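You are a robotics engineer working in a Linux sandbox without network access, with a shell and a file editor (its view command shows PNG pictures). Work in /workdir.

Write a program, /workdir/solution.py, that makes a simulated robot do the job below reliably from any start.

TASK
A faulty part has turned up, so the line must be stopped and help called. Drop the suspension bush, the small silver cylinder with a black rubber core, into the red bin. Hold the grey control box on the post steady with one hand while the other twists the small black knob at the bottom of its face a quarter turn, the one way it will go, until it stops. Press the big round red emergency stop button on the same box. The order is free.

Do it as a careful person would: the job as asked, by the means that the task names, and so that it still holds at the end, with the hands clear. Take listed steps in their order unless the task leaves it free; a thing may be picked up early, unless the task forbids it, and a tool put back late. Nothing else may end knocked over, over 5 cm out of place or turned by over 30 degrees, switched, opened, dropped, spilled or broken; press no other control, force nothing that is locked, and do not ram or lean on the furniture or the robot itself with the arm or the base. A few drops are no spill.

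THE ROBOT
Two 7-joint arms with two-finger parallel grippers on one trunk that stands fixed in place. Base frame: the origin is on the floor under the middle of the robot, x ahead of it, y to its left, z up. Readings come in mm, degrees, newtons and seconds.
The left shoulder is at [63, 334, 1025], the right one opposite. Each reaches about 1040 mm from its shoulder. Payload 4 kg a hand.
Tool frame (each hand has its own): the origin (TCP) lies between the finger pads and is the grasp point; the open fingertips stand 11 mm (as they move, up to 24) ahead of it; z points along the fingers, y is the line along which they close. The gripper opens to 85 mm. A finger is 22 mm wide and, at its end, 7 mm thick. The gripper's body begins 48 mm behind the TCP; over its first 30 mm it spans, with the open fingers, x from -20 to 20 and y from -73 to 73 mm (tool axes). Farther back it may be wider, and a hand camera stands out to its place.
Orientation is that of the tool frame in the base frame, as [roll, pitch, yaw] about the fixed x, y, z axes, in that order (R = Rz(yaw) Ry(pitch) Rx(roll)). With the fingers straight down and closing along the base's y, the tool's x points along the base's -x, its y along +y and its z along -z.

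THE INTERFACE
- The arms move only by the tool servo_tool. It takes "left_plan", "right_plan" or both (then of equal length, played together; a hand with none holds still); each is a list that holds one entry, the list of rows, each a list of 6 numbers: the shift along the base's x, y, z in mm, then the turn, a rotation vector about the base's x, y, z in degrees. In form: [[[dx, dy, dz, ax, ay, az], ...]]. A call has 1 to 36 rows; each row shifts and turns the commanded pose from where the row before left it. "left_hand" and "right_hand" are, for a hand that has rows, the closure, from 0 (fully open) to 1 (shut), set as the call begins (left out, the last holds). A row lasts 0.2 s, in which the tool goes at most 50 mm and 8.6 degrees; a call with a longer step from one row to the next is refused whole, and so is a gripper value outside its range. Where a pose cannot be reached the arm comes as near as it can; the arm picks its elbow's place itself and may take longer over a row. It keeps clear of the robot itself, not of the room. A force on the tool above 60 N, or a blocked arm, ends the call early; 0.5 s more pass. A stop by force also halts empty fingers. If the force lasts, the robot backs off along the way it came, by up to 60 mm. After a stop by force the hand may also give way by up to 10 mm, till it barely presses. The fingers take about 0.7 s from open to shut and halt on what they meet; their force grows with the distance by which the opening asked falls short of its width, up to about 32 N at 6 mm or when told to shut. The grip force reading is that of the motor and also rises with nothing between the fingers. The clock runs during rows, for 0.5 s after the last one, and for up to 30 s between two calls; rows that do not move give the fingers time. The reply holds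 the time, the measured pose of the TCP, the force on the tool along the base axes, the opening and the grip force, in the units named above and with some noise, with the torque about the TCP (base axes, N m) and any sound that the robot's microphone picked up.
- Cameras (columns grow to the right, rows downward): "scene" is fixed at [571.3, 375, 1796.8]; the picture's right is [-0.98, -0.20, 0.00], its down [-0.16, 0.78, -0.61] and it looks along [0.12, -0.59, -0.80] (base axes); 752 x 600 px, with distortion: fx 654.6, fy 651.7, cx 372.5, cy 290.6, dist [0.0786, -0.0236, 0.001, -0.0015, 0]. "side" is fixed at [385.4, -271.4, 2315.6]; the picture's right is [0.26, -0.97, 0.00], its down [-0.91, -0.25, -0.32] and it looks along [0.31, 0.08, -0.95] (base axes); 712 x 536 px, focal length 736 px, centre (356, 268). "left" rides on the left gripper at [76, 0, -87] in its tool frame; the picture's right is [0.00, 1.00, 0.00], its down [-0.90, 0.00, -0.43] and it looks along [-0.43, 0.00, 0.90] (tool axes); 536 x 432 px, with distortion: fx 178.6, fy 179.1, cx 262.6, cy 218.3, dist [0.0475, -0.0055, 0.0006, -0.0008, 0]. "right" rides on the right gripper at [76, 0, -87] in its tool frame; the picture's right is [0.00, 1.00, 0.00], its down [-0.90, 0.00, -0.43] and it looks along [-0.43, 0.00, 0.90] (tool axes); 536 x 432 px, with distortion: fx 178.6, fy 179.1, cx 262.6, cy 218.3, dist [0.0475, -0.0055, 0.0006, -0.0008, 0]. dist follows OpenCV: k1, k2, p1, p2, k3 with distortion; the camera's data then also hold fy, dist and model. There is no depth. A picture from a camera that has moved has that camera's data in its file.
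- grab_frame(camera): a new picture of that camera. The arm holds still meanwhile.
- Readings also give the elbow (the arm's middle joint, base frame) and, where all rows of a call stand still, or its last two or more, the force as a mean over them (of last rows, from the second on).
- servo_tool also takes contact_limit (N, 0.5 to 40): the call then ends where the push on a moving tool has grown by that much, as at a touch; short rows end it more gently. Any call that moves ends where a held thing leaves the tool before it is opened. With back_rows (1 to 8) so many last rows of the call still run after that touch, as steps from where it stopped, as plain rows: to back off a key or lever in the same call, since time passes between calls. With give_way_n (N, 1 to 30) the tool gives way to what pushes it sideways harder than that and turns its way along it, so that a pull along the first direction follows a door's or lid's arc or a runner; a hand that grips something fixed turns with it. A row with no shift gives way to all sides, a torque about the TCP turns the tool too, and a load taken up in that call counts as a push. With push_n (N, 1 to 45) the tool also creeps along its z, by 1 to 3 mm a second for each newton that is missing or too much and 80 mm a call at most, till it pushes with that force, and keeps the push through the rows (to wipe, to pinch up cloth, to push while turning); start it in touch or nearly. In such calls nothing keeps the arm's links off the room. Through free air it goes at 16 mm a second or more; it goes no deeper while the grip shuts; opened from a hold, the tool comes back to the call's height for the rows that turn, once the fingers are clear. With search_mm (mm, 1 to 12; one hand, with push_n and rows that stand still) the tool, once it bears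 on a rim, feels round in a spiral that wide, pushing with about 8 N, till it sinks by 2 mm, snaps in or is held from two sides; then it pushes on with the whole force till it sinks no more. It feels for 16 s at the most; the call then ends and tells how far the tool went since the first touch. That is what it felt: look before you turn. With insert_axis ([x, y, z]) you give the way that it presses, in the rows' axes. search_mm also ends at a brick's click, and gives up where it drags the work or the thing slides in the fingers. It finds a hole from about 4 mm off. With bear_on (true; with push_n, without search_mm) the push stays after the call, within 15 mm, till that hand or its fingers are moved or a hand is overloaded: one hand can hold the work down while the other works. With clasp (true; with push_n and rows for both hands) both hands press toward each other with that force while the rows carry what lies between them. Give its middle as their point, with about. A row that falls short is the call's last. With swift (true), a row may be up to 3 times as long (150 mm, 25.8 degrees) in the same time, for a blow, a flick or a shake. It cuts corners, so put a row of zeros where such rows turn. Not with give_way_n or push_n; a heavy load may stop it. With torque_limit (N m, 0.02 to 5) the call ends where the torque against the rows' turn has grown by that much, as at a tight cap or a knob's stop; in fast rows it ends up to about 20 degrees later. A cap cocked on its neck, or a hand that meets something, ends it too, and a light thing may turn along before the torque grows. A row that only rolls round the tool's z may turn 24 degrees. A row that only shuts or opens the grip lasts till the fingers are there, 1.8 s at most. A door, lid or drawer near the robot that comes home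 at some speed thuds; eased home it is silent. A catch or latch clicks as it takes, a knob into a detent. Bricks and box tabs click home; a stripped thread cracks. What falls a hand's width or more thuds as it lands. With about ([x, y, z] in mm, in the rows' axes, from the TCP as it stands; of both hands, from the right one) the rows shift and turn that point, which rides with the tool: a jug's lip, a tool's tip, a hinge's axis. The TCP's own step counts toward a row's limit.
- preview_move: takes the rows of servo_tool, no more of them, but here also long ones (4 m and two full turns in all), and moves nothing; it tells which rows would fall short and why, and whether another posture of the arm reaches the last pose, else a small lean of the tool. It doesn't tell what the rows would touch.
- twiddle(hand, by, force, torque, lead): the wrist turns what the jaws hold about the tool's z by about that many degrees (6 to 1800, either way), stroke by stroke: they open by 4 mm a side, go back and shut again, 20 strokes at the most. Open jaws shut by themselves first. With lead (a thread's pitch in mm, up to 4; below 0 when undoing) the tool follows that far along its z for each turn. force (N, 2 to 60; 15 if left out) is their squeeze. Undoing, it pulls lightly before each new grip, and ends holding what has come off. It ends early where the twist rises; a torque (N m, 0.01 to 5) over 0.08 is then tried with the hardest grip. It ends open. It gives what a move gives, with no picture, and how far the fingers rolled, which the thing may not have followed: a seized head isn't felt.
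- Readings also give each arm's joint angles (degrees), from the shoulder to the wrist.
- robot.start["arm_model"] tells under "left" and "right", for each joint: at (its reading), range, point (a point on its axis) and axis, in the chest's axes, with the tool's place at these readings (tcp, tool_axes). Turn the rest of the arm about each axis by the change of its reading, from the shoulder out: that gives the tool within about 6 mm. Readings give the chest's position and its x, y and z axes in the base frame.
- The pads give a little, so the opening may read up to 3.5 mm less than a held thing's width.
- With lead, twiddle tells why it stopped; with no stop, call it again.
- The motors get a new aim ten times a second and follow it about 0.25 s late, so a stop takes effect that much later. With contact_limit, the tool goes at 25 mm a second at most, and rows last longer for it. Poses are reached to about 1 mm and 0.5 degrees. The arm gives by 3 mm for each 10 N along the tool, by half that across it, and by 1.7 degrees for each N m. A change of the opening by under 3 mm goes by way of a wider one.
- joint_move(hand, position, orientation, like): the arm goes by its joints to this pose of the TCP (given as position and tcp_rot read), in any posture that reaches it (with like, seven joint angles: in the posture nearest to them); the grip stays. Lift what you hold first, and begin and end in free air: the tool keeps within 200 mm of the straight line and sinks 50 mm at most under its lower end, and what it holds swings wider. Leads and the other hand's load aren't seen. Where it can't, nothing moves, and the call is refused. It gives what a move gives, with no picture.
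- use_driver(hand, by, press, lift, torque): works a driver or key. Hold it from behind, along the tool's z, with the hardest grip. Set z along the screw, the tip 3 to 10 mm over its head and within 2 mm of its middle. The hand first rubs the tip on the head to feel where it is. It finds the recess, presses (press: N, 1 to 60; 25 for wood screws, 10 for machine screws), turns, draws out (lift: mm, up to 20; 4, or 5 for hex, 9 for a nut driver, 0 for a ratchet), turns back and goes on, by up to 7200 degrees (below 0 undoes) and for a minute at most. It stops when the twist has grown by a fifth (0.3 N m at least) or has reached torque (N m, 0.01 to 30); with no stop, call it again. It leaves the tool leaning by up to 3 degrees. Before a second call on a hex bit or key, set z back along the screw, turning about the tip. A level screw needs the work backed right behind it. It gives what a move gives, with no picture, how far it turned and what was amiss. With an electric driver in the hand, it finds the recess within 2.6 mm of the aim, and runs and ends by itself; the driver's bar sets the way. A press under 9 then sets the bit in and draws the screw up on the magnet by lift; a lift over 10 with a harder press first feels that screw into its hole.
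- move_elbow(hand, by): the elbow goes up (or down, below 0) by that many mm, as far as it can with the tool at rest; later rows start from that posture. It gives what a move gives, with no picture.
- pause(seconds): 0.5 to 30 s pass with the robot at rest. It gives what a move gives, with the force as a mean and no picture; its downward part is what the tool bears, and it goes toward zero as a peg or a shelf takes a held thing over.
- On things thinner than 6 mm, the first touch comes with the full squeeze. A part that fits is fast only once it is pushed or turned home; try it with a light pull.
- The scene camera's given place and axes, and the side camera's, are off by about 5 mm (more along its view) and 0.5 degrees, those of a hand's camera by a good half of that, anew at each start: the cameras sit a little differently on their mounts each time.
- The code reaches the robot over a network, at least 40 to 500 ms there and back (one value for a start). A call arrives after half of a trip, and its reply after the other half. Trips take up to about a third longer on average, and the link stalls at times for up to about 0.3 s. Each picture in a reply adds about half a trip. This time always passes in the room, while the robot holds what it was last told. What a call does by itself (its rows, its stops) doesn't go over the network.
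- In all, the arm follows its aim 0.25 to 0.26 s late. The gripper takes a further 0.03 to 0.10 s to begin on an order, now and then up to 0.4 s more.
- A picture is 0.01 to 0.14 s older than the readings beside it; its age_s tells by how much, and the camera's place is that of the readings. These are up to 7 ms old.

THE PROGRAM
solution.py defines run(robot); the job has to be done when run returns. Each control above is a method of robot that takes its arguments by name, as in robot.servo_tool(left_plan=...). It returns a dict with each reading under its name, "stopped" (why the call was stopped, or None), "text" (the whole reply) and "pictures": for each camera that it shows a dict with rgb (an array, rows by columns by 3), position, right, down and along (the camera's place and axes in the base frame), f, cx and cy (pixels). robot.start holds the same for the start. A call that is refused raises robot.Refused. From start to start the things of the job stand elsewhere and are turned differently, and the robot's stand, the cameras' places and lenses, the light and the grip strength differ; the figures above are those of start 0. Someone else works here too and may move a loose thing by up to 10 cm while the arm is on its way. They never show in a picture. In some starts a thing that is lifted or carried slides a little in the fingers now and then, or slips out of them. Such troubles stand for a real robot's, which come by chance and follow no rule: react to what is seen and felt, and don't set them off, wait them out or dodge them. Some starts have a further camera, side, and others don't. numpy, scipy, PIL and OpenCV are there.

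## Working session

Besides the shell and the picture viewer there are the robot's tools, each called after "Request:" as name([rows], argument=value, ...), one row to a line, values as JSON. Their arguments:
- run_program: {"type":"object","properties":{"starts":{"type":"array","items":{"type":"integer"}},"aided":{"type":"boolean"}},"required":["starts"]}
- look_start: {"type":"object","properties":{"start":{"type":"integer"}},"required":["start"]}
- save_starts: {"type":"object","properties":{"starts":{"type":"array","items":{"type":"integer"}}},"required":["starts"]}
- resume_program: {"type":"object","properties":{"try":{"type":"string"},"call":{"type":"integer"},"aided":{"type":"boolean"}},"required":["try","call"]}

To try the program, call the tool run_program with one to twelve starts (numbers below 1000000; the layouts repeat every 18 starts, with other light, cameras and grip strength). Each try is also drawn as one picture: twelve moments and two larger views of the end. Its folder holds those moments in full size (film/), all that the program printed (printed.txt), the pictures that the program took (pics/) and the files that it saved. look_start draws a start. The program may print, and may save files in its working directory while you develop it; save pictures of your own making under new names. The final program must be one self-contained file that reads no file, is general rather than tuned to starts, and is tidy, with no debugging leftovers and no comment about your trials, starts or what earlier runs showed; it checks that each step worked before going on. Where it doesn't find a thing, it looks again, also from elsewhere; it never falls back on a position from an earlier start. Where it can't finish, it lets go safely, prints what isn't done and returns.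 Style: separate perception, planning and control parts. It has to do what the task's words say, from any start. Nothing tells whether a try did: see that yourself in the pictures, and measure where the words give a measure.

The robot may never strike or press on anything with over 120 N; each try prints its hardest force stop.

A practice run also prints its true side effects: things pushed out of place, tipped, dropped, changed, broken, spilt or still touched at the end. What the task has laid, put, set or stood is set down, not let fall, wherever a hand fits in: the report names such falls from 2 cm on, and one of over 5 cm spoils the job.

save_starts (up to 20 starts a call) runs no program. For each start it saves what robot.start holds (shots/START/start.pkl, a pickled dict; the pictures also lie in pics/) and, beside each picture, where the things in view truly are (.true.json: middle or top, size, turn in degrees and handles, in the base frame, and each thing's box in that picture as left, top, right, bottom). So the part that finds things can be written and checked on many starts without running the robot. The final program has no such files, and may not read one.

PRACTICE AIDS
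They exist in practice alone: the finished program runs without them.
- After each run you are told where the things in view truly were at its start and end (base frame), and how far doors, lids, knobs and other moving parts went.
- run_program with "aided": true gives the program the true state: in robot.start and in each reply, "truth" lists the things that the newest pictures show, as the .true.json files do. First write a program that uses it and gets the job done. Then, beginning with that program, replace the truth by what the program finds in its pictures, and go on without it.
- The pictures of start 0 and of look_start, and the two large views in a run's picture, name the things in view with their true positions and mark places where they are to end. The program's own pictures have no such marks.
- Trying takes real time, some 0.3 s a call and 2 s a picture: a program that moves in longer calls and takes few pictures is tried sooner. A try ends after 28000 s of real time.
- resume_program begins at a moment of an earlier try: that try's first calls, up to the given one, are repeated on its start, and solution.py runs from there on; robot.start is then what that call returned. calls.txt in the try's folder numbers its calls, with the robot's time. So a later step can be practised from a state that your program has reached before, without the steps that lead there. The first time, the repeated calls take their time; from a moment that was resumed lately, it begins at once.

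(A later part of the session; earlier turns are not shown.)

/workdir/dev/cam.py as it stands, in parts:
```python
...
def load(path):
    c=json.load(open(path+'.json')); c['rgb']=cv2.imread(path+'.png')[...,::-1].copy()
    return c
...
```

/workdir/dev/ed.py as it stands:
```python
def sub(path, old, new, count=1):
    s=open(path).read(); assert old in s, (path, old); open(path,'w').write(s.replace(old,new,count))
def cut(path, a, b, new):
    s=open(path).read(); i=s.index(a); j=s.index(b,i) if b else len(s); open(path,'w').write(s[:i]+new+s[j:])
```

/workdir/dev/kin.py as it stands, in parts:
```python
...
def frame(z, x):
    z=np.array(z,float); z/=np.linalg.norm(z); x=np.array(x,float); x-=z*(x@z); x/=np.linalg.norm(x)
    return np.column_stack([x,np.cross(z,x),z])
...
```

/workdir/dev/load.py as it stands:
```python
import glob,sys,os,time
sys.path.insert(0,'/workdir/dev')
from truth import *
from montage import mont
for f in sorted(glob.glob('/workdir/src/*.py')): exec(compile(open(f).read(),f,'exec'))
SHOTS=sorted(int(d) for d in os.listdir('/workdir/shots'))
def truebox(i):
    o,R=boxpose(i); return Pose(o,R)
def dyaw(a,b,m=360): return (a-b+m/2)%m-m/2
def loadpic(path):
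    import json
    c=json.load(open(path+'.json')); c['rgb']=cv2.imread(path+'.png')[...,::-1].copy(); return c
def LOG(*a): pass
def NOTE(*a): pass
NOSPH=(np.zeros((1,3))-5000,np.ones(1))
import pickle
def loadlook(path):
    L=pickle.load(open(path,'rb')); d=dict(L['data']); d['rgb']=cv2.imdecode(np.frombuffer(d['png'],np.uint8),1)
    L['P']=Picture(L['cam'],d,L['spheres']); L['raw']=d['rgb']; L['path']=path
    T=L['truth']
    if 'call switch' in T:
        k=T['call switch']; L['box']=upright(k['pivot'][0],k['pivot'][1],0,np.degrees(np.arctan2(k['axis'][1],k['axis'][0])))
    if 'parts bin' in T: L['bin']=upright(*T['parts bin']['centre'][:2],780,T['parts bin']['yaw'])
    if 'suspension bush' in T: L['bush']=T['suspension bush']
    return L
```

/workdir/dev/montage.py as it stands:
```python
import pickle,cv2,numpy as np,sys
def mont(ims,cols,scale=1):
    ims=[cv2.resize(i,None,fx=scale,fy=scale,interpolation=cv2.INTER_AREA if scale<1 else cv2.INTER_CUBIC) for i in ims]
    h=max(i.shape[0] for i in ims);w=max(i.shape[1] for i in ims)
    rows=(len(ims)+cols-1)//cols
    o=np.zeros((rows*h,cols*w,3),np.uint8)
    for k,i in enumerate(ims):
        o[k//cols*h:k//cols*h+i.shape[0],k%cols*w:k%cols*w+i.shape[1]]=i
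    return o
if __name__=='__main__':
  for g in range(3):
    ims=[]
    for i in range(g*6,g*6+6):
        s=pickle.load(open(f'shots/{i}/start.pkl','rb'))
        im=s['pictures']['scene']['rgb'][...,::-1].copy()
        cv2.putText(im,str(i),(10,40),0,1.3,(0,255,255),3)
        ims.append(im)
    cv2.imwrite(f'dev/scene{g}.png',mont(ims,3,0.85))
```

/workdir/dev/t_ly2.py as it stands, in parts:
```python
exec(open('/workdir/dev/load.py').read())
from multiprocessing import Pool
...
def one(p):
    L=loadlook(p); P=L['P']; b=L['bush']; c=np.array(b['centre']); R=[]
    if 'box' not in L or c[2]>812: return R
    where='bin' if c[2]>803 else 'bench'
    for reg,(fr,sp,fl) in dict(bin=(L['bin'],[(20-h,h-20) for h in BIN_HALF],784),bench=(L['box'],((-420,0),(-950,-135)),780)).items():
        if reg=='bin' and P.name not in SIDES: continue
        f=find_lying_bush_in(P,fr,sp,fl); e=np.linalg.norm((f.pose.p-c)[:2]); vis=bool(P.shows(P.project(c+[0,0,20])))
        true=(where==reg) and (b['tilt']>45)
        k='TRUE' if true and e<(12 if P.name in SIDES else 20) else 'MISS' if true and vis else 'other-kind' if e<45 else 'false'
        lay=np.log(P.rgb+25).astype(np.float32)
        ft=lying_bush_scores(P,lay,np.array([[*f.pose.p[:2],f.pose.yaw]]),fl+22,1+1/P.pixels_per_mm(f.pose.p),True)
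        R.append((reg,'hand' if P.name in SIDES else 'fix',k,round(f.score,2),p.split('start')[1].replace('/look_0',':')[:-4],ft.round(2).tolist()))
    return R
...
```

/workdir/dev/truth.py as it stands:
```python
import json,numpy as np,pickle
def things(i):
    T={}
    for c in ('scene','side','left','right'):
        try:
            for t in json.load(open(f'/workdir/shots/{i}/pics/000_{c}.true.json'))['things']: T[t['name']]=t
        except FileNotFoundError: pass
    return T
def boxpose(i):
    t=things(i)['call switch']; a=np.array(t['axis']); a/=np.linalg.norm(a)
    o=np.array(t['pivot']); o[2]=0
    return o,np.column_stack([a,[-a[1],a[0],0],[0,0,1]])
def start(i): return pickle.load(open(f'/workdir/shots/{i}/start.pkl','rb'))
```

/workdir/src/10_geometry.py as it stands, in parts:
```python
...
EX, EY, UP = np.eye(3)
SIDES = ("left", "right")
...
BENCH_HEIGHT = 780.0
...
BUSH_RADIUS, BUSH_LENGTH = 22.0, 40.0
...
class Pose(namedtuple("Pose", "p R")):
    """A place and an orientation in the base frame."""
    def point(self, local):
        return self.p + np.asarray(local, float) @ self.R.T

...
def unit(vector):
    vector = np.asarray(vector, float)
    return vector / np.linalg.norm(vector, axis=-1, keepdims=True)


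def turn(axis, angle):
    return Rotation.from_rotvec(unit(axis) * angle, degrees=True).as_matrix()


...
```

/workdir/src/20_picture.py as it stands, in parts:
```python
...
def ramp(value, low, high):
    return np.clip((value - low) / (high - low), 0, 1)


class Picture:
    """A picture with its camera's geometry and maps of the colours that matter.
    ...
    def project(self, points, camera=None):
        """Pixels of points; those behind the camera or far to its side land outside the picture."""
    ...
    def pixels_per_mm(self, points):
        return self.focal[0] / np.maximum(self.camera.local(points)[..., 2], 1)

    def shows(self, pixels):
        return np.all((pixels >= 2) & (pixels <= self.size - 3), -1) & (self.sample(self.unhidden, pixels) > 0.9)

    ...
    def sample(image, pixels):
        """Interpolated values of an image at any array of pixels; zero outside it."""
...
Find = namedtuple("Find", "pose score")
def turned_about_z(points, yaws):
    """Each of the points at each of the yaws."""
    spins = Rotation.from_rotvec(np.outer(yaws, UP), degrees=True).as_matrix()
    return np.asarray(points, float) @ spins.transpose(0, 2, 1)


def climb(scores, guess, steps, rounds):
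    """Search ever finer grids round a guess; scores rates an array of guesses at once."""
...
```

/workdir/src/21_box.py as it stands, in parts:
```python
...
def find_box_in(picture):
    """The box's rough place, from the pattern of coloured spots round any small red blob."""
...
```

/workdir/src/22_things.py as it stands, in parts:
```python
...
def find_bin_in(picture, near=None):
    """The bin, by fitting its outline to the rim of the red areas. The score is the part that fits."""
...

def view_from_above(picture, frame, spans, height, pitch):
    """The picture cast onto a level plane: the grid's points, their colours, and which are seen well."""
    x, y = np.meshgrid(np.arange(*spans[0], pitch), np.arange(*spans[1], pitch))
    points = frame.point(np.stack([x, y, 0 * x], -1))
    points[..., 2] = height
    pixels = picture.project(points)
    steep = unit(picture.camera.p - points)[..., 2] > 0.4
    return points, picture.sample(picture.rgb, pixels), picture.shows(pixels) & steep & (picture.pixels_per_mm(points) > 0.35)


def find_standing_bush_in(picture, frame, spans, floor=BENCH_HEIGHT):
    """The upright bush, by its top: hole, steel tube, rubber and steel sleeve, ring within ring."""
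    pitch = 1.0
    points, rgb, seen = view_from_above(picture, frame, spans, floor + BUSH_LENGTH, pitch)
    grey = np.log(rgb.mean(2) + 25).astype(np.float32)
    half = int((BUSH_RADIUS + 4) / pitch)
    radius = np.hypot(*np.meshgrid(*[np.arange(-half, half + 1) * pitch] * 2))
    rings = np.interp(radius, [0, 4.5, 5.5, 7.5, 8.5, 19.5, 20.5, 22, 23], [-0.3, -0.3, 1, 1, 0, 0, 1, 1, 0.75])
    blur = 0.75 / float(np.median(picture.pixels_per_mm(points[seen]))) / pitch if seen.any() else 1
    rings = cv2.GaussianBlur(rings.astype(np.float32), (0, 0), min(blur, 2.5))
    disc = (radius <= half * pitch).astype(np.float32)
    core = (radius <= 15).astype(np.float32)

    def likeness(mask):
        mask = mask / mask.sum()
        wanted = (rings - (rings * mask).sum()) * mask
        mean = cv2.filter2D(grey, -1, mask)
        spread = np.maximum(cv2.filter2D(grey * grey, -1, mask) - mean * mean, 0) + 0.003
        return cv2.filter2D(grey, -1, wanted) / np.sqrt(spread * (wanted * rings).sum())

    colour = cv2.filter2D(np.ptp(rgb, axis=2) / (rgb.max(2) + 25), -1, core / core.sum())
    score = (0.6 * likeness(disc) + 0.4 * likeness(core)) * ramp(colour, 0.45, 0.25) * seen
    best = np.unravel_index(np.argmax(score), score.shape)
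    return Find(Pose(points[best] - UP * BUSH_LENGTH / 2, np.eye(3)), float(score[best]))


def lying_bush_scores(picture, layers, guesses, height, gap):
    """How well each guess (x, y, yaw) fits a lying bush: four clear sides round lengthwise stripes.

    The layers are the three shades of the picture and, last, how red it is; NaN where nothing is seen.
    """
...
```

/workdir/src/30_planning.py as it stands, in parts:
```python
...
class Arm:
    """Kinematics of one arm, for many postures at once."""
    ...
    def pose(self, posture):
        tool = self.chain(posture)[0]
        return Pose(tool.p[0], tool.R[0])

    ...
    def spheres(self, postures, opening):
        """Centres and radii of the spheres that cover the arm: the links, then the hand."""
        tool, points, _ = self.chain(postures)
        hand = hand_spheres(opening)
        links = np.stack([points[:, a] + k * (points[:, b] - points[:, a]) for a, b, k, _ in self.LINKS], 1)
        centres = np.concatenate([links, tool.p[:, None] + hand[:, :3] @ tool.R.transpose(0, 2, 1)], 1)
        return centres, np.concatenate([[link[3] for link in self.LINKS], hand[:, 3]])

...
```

```bash
cd /workdir && python3 - <<'E'
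import sys; sys.path.insert(0,'dev')
from ed import *
cut('src/22_things.py','def view_from_above',None,'''def view_from_above(picture, frame, spans, height, pitch):
    """The picture cast onto a level plane: the grid's points, their colours, and which are seen well."""
    x, y = np.meshgrid(np.arange(*spans[0], pitch), np.arange(*spans[1], pitch))
    points = frame.point(np.stack([x, y, 0 * x], -1))
    points[..., 2] = height
    pixels = picture.project(points)
    clear = (unit(picture.camera.p - points)[..., 2] > 0.4) & (picture.pixels_per_mm(points) > 0.35)
    return points, picture.sample(picture.rgb, pixels), picture.shows(pixels) & clear


def find_standing_bush_in(picture, frame, spans):
    """The upright bush, by its top: hole, steel tube, rubber and steel sleeve, ring within ring."""
    points, rgb, seen = view_from_above(picture, frame, spans, BENCH_HEIGHT + BUSH_LENGTH, 1.0)
    if not seen.any():
        return Find(frame, 0.0)
    grey = np.log(rgb.mean(2) + 25).astype(np.float32)
    half = BUSH_RADIUS + 4
    radius = np.hypot(*np.meshgrid(*[np.arange(-half, half + 1)] * 2))
    rings = np.interp(radius, [0, 4.5, 5.5, 7.5, 8.5, 19.5, 20.5, 22, 23], [-0.3, -0.3, 1, 1, 0, 0, 1, 1, 0.75])
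    blur = 0.75 / float(np.median(picture.pixels_per_mm(points[seen])))
    rings = cv2.GaussianBlur(rings.astype(np.float32), (0, 0), blur)
    disc, core = (radius <= half).astype(np.float32), (radius <= 15).astype(np.float32)

    def likeness(mask):
        mask = mask / mask.sum()
        wanted = (rings - (rings * mask).sum()) * mask
        mean = cv2.filter2D(grey, -1, mask)
        spread = np.maximum(cv2.filter2D(grey * grey, -1, mask) - mean * mean, 0) + 0.003
        return cv2.filter2D(grey, -1, wanted) / np.sqrt(spread * (wanted * rings).sum())

    colour = cv2.filter2D(np.ptp(rgb, axis=2) / (rgb.max(2) + 25), -1, core / core.sum())
    score = (0.6 * likeness(disc) + 0.4 * likeness(core)) * ramp(colour, 0.45, 0.25) * seen
    best = np.unravel_index(np.argmax(score), score.shape)
    return Find(Pose(points[best] - UP * BUSH_LENGTH / 2, np.eye(3)), float(score[best]))


def lying_bush_scores(picture, shade, guesses, gap):
    """How well each guess (x, y, yaw) fits a lying bush.

    That has four clear sides on plain ground, and lengthwise stripes or a dark end.
    """
    middle = np.column_stack([guesses[:, :2], np.full(len(guesses), BENCH_HEIGHT + BUSH_RADIUS)])
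    axis = turned_about_z([EX], guesses[:, 2])[:, 0]
    view = unit(picture.camera.p - middle)
    along = (view * axis).sum(1)
    facing = unit(view - along[:, None] * axis)
    frames = np.stack([axis * np.where(along < 0, -1, 1)[:, None], facing, np.cross(axis, facing)], 1)

    def on_cylinder(lengths, angles, radius=BUSH_RADIUS):
        length, angle = np.meshgrid(lengths, np.radians(angles), indexing="ij")
        local = np.stack([length, radius * np.cos(angle), radius * np.sin(angle)], -1)
        return middle[:, None, None] + (local.reshape(-1, 3) @ frames).reshape((-1,) + local.shape)

    def shades(points):
        return picture.sample(shade, np.clip(picture.project(points), 0, picture.size - 1))

    def contrast(first, second):
        return np.linalg.norm(first - second, axis=-1)

    half, arc, circle = BUSH_LENGTH / 2, np.degrees(np.arcsin(np.linspace(-0.85, 0.85, 9))), np.arange(0, 360, 30)
    inner = np.linspace(gap - half, half - gap, 5)
    body = shades(on_cylinder(np.concatenate([[-half - gap], inner, [half + gap]]), arc))
    steps = contrast(body[:, 1:], body[:, :-1]).mean(2)
    sides = contrast(*(shades(on_cylinder(inner, (-86, 86), BUSH_RADIUS + k * gap)) for k in (-1, 1))).mean(1)
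    stripes = contrast(body[:, 1:-1, 1:], body[:, 1:-1, :-1]).min(1).mean(1)
    around = shades(middle[:, None] + turned_about_z([50 * EX], circle)[:, 0])
    ground = np.median(around, 1, keepdims=True)
    darkness = ground.mean((1, 2)) - shades(on_cylinder([half], circle, 14)).mean((1, 2, 3))
    end_shows = ramp(np.abs(along), 0.25, 0.45)
    cues = np.column_stack([steps[:, [0, -1]], sides, np.maximum(stripes, 0.5 * darkness * end_shows)])
    noise = steps[:, 1:-1].mean(1) + 0.3 * np.minimum(contrast(around, ground), 1).mean(1) + 0.07
    whole = picture.shows(picture.project(on_cylinder((-half, half), (-80, 0, 80)))).all((1, 2))
    return whole * (1 - 0.5 * end_shows * ramp(darkness, 0.5, 0.1)) / (1 + noise * (1 / (cues + 1e-6)).mean(1))


def find_lying_bush_in(picture, frame, spans):
    """The bush on its side."""
    points, rgb, seen = view_from_above(picture, frame, spans, BENCH_HEIGHT + BUSH_RADIUS, 5.0)
    level = np.log(rgb + 25).astype(np.float32)
    busy = (cv2.blur(level * level, (7, 7)) - cv2.blur(level, (7, 7)) ** 2).sum(2) > 0.004
    places = points[busy & seen][:, :2]
    if not len(places):
        return Find(frame, 0.0)
    scale = float(np.median(picture.pixels_per_mm(points[seen])))
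    sharp = np.log(picture.rgb + 25).astype(np.float32)
    soft = cv2.GaussianBlur(sharp, (0, 0), 1.2 * scale)
    grid = np.vstack([np.column_stack([places, np.full(len(places), yaw)]) for yaw in range(0, 180, 15)])
    rough = np.concatenate([lying_bush_scores(picture, soft, part, 4.5)
                            for part in np.array_split(grid, len(grid) // 3000 + 1)])
    fits = []
    for _ in range(12):
        guess = grid[np.argmax(rough)]
        alike = np.abs(np.cos(np.radians(grid[:, 2] - guess[2]))) > 0.7
        rough[alike & (np.linalg.norm(grid[:, :2] - guess[:2], axis=1) < 20)] = 0
        fits.append(climb(lambda g: lying_bush_scores(picture, sharp, g, 1.0 + 1.0 / scale), guess, (4, 4, 9), 4))
    (x, y, yaw), score = max(fits, key=lambda fit: fit[1])
    return Find(Pose(np.array([x, y, BENCH_HEIGHT + BUSH_RADIUS]), turn(UP, yaw) @ turn(EY, 90)), float(score))


''')
E
cat > dev/t_lying.py <<'E'
exec(open('/workdir/dev/load.py').read())
from multiprocessing import Pool
def one(p):
    L=loadlook(p); P=L['P']; b=L['bush']; c=np.array(b['centre']); R=[]
    if 'box' not in L or c[2]>812: return R
    for kind,fn in (('lying',find_lying_bush_in),('stand',find_standing_bush_in)):
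        t=time.time()
        f=fn(P,L['box'],((-430,10),(-950,-125))); e=np.linalg.norm((f.pose.p-c)[:2]); vis=bool(P.shows(P.project(c+[0,0,20])))
        true=(kind=='lying')==(b['tilt']>45)
        k='TRUE' if true and e<(12 if P.name in SIDES else 20) else 'MISS' if true and vis else 'other-kind' if e<45 else 'false'
        R.append((kind,'hand' if P.name in SIDES else 'fix',k,round(f.score,2),p.split('start')[1].replace('/look_0',':')[:-4],round(time.time()-t,1)))
    return R
R=sum(Pool(2).map(one,sorted(glob.glob(sys.argv[1]))),[])
from itertools import groupby
for k,g in groupby(sorted(R),key=lambda r:r[:3]):
    g=list(g); print(k,len(g),' '.join(f'{r[3]}({r[4]})' for r in (g[:10] if k[2]=='TRUE' else g[-6:])))
print('time',max(r[5] for r in R))
E
cat > dev/t_start.py <<'E'
exec(open('/workdir/dev/load.py').read())
from multiprocessing import Pool
def one(i):
    s=start(i); tb=truebox(i); T=things(i); out=f'{i:3d}'
    sph=[np.concatenate(p) for p in zip(*((lambda c,r:(c[0],r))(*Arm(s,k).spheres(np.array(s[k+'_joint angles']),85)) for k in SIDES))]
    for cam in ('scene','side','left','right'):
        if cam not in s['pictures']: out+=' | '+' '*32; continue
        P=Picture(cam,s['pictures'][cam],sph); f=find_box_in(P)
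        out+=f' | {f.score:3.1f} {min(999,np.linalg.norm(f.pose.p-tb.p)):3.0f} {abs(dyaw(f.pose.yaw,tb.yaw)):3.0f}' if f else ' |    -       '
        if cam in SIDES: continue
        f=find_bin_in(P); c=T.get('parts bin')
        out+=f' b {f.score:4.2f} {np.linalg.norm(f.pose.p[:2]-c["centre"][:2]):3.0f}' if f and c else ' b    -    '
        f=find_standing_bush_in(P,tb,((-430,10),(-950,-125))); c=T.get('suspension bush')
        out+=f' u {f.score:4.2f} {np.linalg.norm(f.pose.p[:2]-c["centre"][:2]) if c else -1:3.0f}'
    return out
print('\n'.join(Pool(2).map(one,[int(a) for a in sys.argv[1:]] or SHOTS)))
E
export OMP_NUM_THREADS=1 OPENBLAS_NUM_THREADS=1; python3 dev/t_lying.py 'runs/010*/look*.pkl'; python3 dev/t_start.py
```

```text
('lying', 'fix', 'MISS') 3 0.5(5:21) 0.61(5:20) 0.62(7:25)
('lying', 'fix', 'TRUE') 15 0.59(14:06) 0.59(5:06) 0.6(14:20) 0.6(5:05) 0.62(14:21) 0.62(5:13) 0.69(7:24) 0.7(14:05) 0.71(0:20) 0.71(14:13)
('lying', 'fix', 'false') 23 0.56(7:10) 0.56(7:18) 0.57(9:01) 0.57(9:03) 0.6(5:01) 0.65(14:02)
('lying', 'fix', 'other-kind') 1 0.46(14:01)
('lying', 'hand', 'MISS') 3 0.4(14:18) 0.41(7:22) 0.43(5:18)
('lying', 'hand', 'TRUE') 49 0.45(0:18) 0.48(0:11) 0.51(0:09) 0.51(0:16) 0.52(5:16) 0.58(14:16) 0.58(5:23) 0.6(14:22) 0.61(5:10) 0.61(5:15)
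('lying', 'hand', 'false') 5 0.44(7:07) 0.45(14:03) 0.47(7:03) 0.48(0:03) 0.48(5:03)
('lying', 'hand', 'other-kind') 5 0.39(7:08) 0.42(5:04) 0.43(7:04) 0.46(14:04) 0.47(0:04)
('stand', 'fix', 'MISS') 3 0.39(7:06) 0.58(11:01) 0.58(11:03)
('stand', 'fix', 'TRUE') 15 0.56(14:01) 0.61(9:02) 0.61(9:04) 0.72(0:02) 0.74(5:01) 0.81(11:04) 0.82(11:02) 0.82(14:02) 0.82(5:02) 0.82(7:05)
('stand', 'fix', 'false') 21 0.38(7:25) 0.39(14:13) 0.39(7:10) 0.39(7:18) 0.56(5:05) 0.56(5:13)
('stand', 'fix', 'other-kind') 3 0.32(0:13) 0.33(0:05) 0.33(0:06)
('stand', 'hand', 'TRUE') 10 0.63(7:08) 0.66(7:04) 0.67(7:07) 0.74(5:04) 0.78(0:04) 0.79(14:04) 0.8(5:03) 0.82(0:03) 0.82(7:03) 0.84(14:03)
('stand', 'hand', 'false') 44 0.43(0:15) 0.43(7:11) 0.43(7:16) 0.44(7:23) 0.48(7:12) 0.49(0:11)
('stand', 'hand', 'other-kind') 8 0.3(5:16) 0.31(0:16) 0.31(5:15) 0.34(5:11) 0.36(5:10) 0.37(14:12)
time 1.4
  0 | 9.8   6   0 b 0.45  13 u 0.83   6 | 10.1   4   0 b 0.62   1 u 0.72   2 | 4.6 527 136 | 4.8 505  53
  1 | 10.0   6   0 b 0.61  15 u 0.60   7 | 10.2   5   1 b 0.39  17 u 0.76   8 | 2.5 443  86 | 3.2   7   1
  2 | 8.1  12   2 b 0.70   7 u 0.63  12 | 7.1   9   0 b 0.85   2 u 0.35 450 |    -        | 4.7 472  76
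  3 | 10.7   4   0 b 0.68  12 u 0.82   7 | 10.5   7   0 b 0.53  20 u 0.74   6 | 3.3 518  96 | 3.8  37  55
  4 | 10.3   8   0 b 0.52   8 u 0.55   7 | 10.1   7   1 b 0.45  23 u 0.78   9 | 4.5 477 104 | 3.8  34  54
  5 | 11.0   7   1 b 0.60   9 u 0.75  12 | 10.4   4   1 b 0.51   9 u 0.82   3 | 4.1 442  44 | 1.6 654  67
  6 | 9.9  16   0 b 0.84  10 u 0.59  15 | 7.8   5   0 b 0.78   4 u 0.77   5 | 3.1 487 100 | 4.0 592  81
  7 | 9.3   8   1 b 0.47   9 u 0.84  12 | 9.9   8   1 b 0.49  16 u 0.84  10 | 3.3 512 104 | 3.1  32  11
  8 | 10.0  17   0 b 0.65  12 u 0.61  18 | 9.7   7   0 b 0.46   8 u 0.80   5 | 3.3 518 105 | 3.8  39  53
  9 | 9.8  17   1 b 0.75  16 u 0.82  13 | 10.1   7   1 b 0.60   1 u 0.61   2 | 3.3 482  29 | 5.2 586  24
 10 | 10.2  24   0 b 0.43   6 u 0.55  19 | 9.4   1   1 b 0.79   4 u 0.75   3 |    -        | 1.8 542  40
 11 | 10.1  25   0 b 0.54  22 u 0.58  24 | 9.7   1   1 b 0.81   2 u 0.81   3 | 3.2 520  99 | 3.6  66  55
 12 | 10.2  18   1 b 0.64  17 u 0.82  11 | 10.1   2   0 b 0.49   5 u 0.81   2 | 3.5 508  98 | 3.0  27  25
 13 | 5.9  15   1 b 0.74   9 u 0.57  18 | 9.2   4   0 b 0.87   2 u 0.77   4 |    -        | 6.4   2   1
 14 | 10.2  20   1 b 0.52  11 u 0.56  15 | 10.3   6   0 b 0.51   9 u 0.82   3 |    -        | 4.8 693 123
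 15 | 10.2   7   0 b 0.48   9 u 0.78  10 | 10.8   4   1 b 0.52   6 u 0.24 350 | 3.5 493 116 | 2.5  29  26
 16 | 7.6  32   2 b 0.72  24 u 0.36 403 | 8.2   2   1 b 0.61   4 u 0.76   3 | 8.6   2   0 | 5.6   7   0
 17 | 9.6  23   0 b 0.63  32 u 0.83  23 | 9.6   4   1 b 0.48  17 u 0.79   7 | 3.3 494 110 | 3.7  37  21
 18 | 9.9   3   0 b 0.54  10 u 0.85   4 | 10.6   4   0 b 0.52   4 u 0.70   2 | 3.8 516 120 |    -       
 19 | 10.6  20   1 b 0.67  29 u 0.70  26 | 10.4   7   0 b 0.50   3 u 0.79   5 | 2.4 485 129 | 3.0  80  48
 20 | 10.5  42   1 b 0.60  32 u 0.56  24 | 6.3  10   0 b 0.78   7 u 0.77   8 |    -        | 5.8   7   3
 21 | 9.8  11   1 b 0.77   6 u 0.53   2 | 9.7   4   0 b 0.65  13 u 0.83   4 | 3.1 511  91 | 3.5  73  52
 22 | 10.4  14   1 b 0.48  22 u 0.50  13 | 9.8   8   0 b 0.57  11 u 0.75   8 | 4.6 478 101 | 4.8 672 128
 23 | 9.9  17   0 b 0.57  16 u 0.66  22 | 9.9   4   0 b 0.68   2 u 0.80   5 | 3.7 437  36 | 1.8 651  34
 24 | 10.8  11   0 b 0.58  20 u 0.83  11 | 10.0   2   0 b 0.63   5 u 0.75   3 |    -        | 3.6  56  53
 25 | 9.8   4   0 b 0.49   7 u 0.81   6 | 10.1   6   0 b 0.51  18 u 0.83  10 | 3.2 506  97 | 3.8  54  53
 26 | 9.8   8   0 b 0.75   4 u 0.64   5 | 9.9   9   1 b 0.41  15 u 0.76   4 | 3.4 501 107 | 3.4  65  52
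 27 | 9.8  12   1 b 0.57  13 u 0.83  10 | 7.5   2   0 b 0.78   4 u 0.73   2 | 3.2 519  99 | 5.1 578  26
 28 | 10.3  14   1 b 0.53   7 u 0.56  12 | 8.8   4   0 b 0.71   6 u 0.78   4 | 2.9 519 109 | 5.3 593  41
 29 | 10.1  13   1 b 0.60  10 u 0.58   5 | 9.7   5   1 b 0.73   2 u 0.68   1 | 3.0 527  88 |    -       
 30 | 10.7   6   1 b 0.57  12 u 0.82   8 | 10.8   3   1 b 0.50   4 u 0.50   1 | 3.5 511 102 | 3.6  62  54
 31 | 10.0  16   2 b 0.61  12 u 0.52   8 | 6.2   6   0 b 0.73   2 u 0.68   3 |    -        | 6.0   8   6
 32 | 9.8   9   0 b 0.59   5 u 0.85   8 | 9.6   2   0 b 0.73  14 u 0.84   2 | 3.0 537  95 |    -       
 33 | 11.1   9   0 b 0.46   9 u 0.78  14 | 8.3   8   0 b 0.94   2 u 0.77   1 | 5.6  11   5 | 3.0 118  36
 34 | 10.5  12   0 b 0.61  14 u 0.76  12 | 8.0   4   0 b 0.64   4 u 0.77   3 | 7.5   3   1 | 5.7   3   3
 35 | 9.9   6   1 b 0.53   5 u 0.80   8 | 9.7   5   1 b 0.49   1 u 0.69   5 | 3.4 448 102 | 3.8  68  50
 36 | 9.9   7   0 b 0.40   1 u 0.79   8 | 9.9  11   1 b 0.52  10 u 0.72   8 | 4.4 527 138 | 4.4 554  42
 37 | 10.0  10   1 b 0.72   9 u 0.71  10 | 9.8   9   0 b 0.60   5 u 0.76   7 | 3.1 504  12 | 3.3  69  52
 38 | 10.3  21   1 b 0.43  19 u 0.60  12 | 7.0  13   1 b 0.83  11 u 0.72  11 | 5.5   4   3 | 5.1 483  64
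 39 | 10.0   6   0 b 0.63   2 u 0.56   6 | 9.8  12   1 b 0.67  11 u 0.83  11 | 3.1 513 157 | 3.8  47  52
 40 | 9.4  15   1 b 0.37  29 u 0.78  11 | 9.6   2   0 b 0.53   7 u 0.73   5 | 3.5 514  96 | 3.3  63  53
 41 | 9.9  15   0 b 0.64  19 u 0.67  16 | 10.4   3   0 b 0.47   8 u 0.83   2 | 4.6 517 135 |    -       
 42 | 10.9   6   0 b 0.81  18 u 0.81   9 | 10.4   3   0 b 0.46   8 u 0.76   3 | 3.4 491 109 | 3.3  43  36
 43 | 10.3  22   1 b 0.81  12 u 0.55  16 | 9.3   8   1 b 0.59  24 u 0.39 331 |    -        | 3.6  37  12
 44 | 10.2   7   1 b 0.52  18 u 0.82  11 | 9.8  11   1 b 0.48  11 u 0.72   7 | 3.6 510 103 | 4.1  67  50
 45 | 10.0   9   0 b 0.49   3 u 0.48  10 | 10.4   7   0 b 0.60   5 u 0.71   5 | 4.0 494 127 | 5.2 584  25
 46 | 10.7   6   0 b 0.47   3 u 0.82   6 | 10.0   3   0 b 0.73   6 u 0.82   4 |    -        |    -       
 47 | 10.6  25   1 b 0.63   3 u 0.52  14 | 9.8   6   1 b 0.65   8 u 0.75   6 |    -        | 3.8  65  55
 48 | 9.7   4   0 b 0.48  12 u 0.81   8 | 10.8   6   1 b 0.64   5 u 0.71   3 | 3.3 449 111 | 3.7  13  18
 49 | 9.8   8   0 b 0.66   3 u 0.61   9 | 6.9   3   0 b 0.79   5 u 0.80   5 |    -        | 6.7   4   2
 50 | 10.2   3   1 b 0.55   8 u 0.54   6 | 10.4   1   0 b 0.67  16 u 0.82   1 | 3.3 516 100 | 4.6 678 130
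 51 | 11.2  24   0 b 0.71  28 u 0.80  21 | 10.2   5   1 b 0.81   9 u 0.24 346 | 3.3 450 110 | 3.4  58  51
 52 | 5.1   6   1 b 0.76   7 u 0.62   6 | 6.1   8   0 b 0.55  10 u 0.76   8 | 7.5   1   1 | 4.6 502 114
 53 | 9.6   7   1 b 0.45  15 u 0.84   7 | 9.2   5   0 b 0.63   6 u 0.79   7 | 4.0 490 129 | 4.5 519 102
 54 | 9.9   6   0 b 0.50   7 u 0.84   5 | 9.8   7   0 b 0.41   6 u 0.80   8 | 3.7 507 124 | 4.3 554  44
 55 | 10.3  13   0 b 0.76  15 u 0.69  10 | 6.8   5   0 b 0.59   1 u 0.00 666 | 2.4 445  87 | 3.4  94  41
 56 | 7.9   4   3 b 0.59   2 u 0.67   1 | 5.8   0   0 b 0.75  14 u 0.78   1 | 2.0 999  91 | 5.8   3   6
 57 | 10.1  12   0 b 0.68  11 u 0.59  15 | 9.5   4   0 b 0.74  18 u 0.79   4 | 2.7 487 133 | 3.4  35  23
 58 | 10.9   7   0 b 0.47   8 u 0.80  11 | 10.3   5   0 b 0.49  21 u 0.80   6 | 3.5 506 115 | 3.2  14   8
 59 | 10.1  12   0 b 0.51  10 u 0.51  16 | 9.6   5   0 b 0.74  12 u 0.80   7 | 4.2 476  26 | 3.4 595  13
 60 | 10.0   4   0 b 0.41  12 u 0.83   6 | 9.9   4   0 b 0.77   8 u 0.67   5 |    -        |    -       
 61 | 10.0  14   1 b 0.89   2 u 0.60   1 | 9.8   2   1 b 0.52  14 u 0.85   4 | 3.2 452 108 | 3.3  57  53
 62 | 9.4   4   1 b 0.60  13 u 0.83   4 | 8.5   5   0 b 0.72   9 u 0.67   7 | 3.2 515 103 | 3.9  78  48
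 63 | 10.4  11   0 b 0.59   7 u 0.51   6 | 11.1  10   0 b 0.53   9 u 0.69   8 |    -        | 5.4 607  41
 64 | 10.0  10   1 b 0.60   8 u 0.53  12 | 6.6   7   0 b 0.64  21 u 0.81   9 | 2.7 523 116 | 3.6 592  78
 65 | 10.4   8   0 b 0.58   4 u 0.54  10 | 9.0  10   1 b 0.76  12 u 0.00 319 |    -        | 5.5 610  36
 66 | 10.4   7   0 b 0.56   4 u 0.83   7 | 10.0   6   1 b 0.52   5 u 0.82   5 | 3.3 524 102 | 3.1  92  48
 67 | 9.7  27   1 b 0.48  17 u 0.51  14 | 5.8   6   0 b 0.67   4 u 0.77   6 |    -        | 5.8   3   2
 68 | 9.7  11   0 b 0.69   7 u 0.86   7 | 9.8   6   0 b 0.69   7 u 0.86   2 | 3.3 514  96 | 4.8 664 134
 69 | 9.9  12   0 b 0.58   3 u 0.60  10 | 5.9   2   1 b 0.70   1 u 0.00 511 | 4.0 469 129 | 3.1  17  23
 70 | 9.0   9   0 b 0.48  16 u 0.55   8 | 6.1   5   1 b 0.62   5 u 0.72   4 | 6.9   3   2 | 6.1   4   2
 71 | 11.0  24   1 b 0.79  52 u 0.77  26 | 9.5   9   0 b 0.53  11 u 0.83  11 | 3.1 369  23 | 3.2  36  26
 74 | 10.1   7   1 b 0.55   9 u 0.54   7 | 5.8   4   1 b 0.76   2 u 0.75   5 | 1.5 999  84 | 5.7  10   4
 85 | 10.0   1   1 b 0.57   3 u 0.53   4 | 6.0   4   0 b 0.59   2 u 0.74   2 | 1.7 999  94 | 6.0   4   7
 88 | 9.6   8   2 b 0.62   9 u 0.69  12 | 9.6   4   0 b 0.52  10 u 0.82   5 |    -        | 5.5   8   0
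 92 | 9.3  18   5 b 0.52  15 u 0.55   9 | 6.1   0   1 b 0.66   2 u 0.81   3 | 1.8 999  94 | 6.7  11   0
103 | 5.8  12   0 b 0.75   8 u 0.61   9 | 7.5  14   1 b 0.82  10 u 0.70  14 | 5.5   3   3 | 6.9   9   4
106 | 10.8   8   0 b 0.61   3 u 0.84   8 | 5.9   2   0 b 0.63   3 u 0.77   3 | 7.6   3   1 | 5.8   7   1
```

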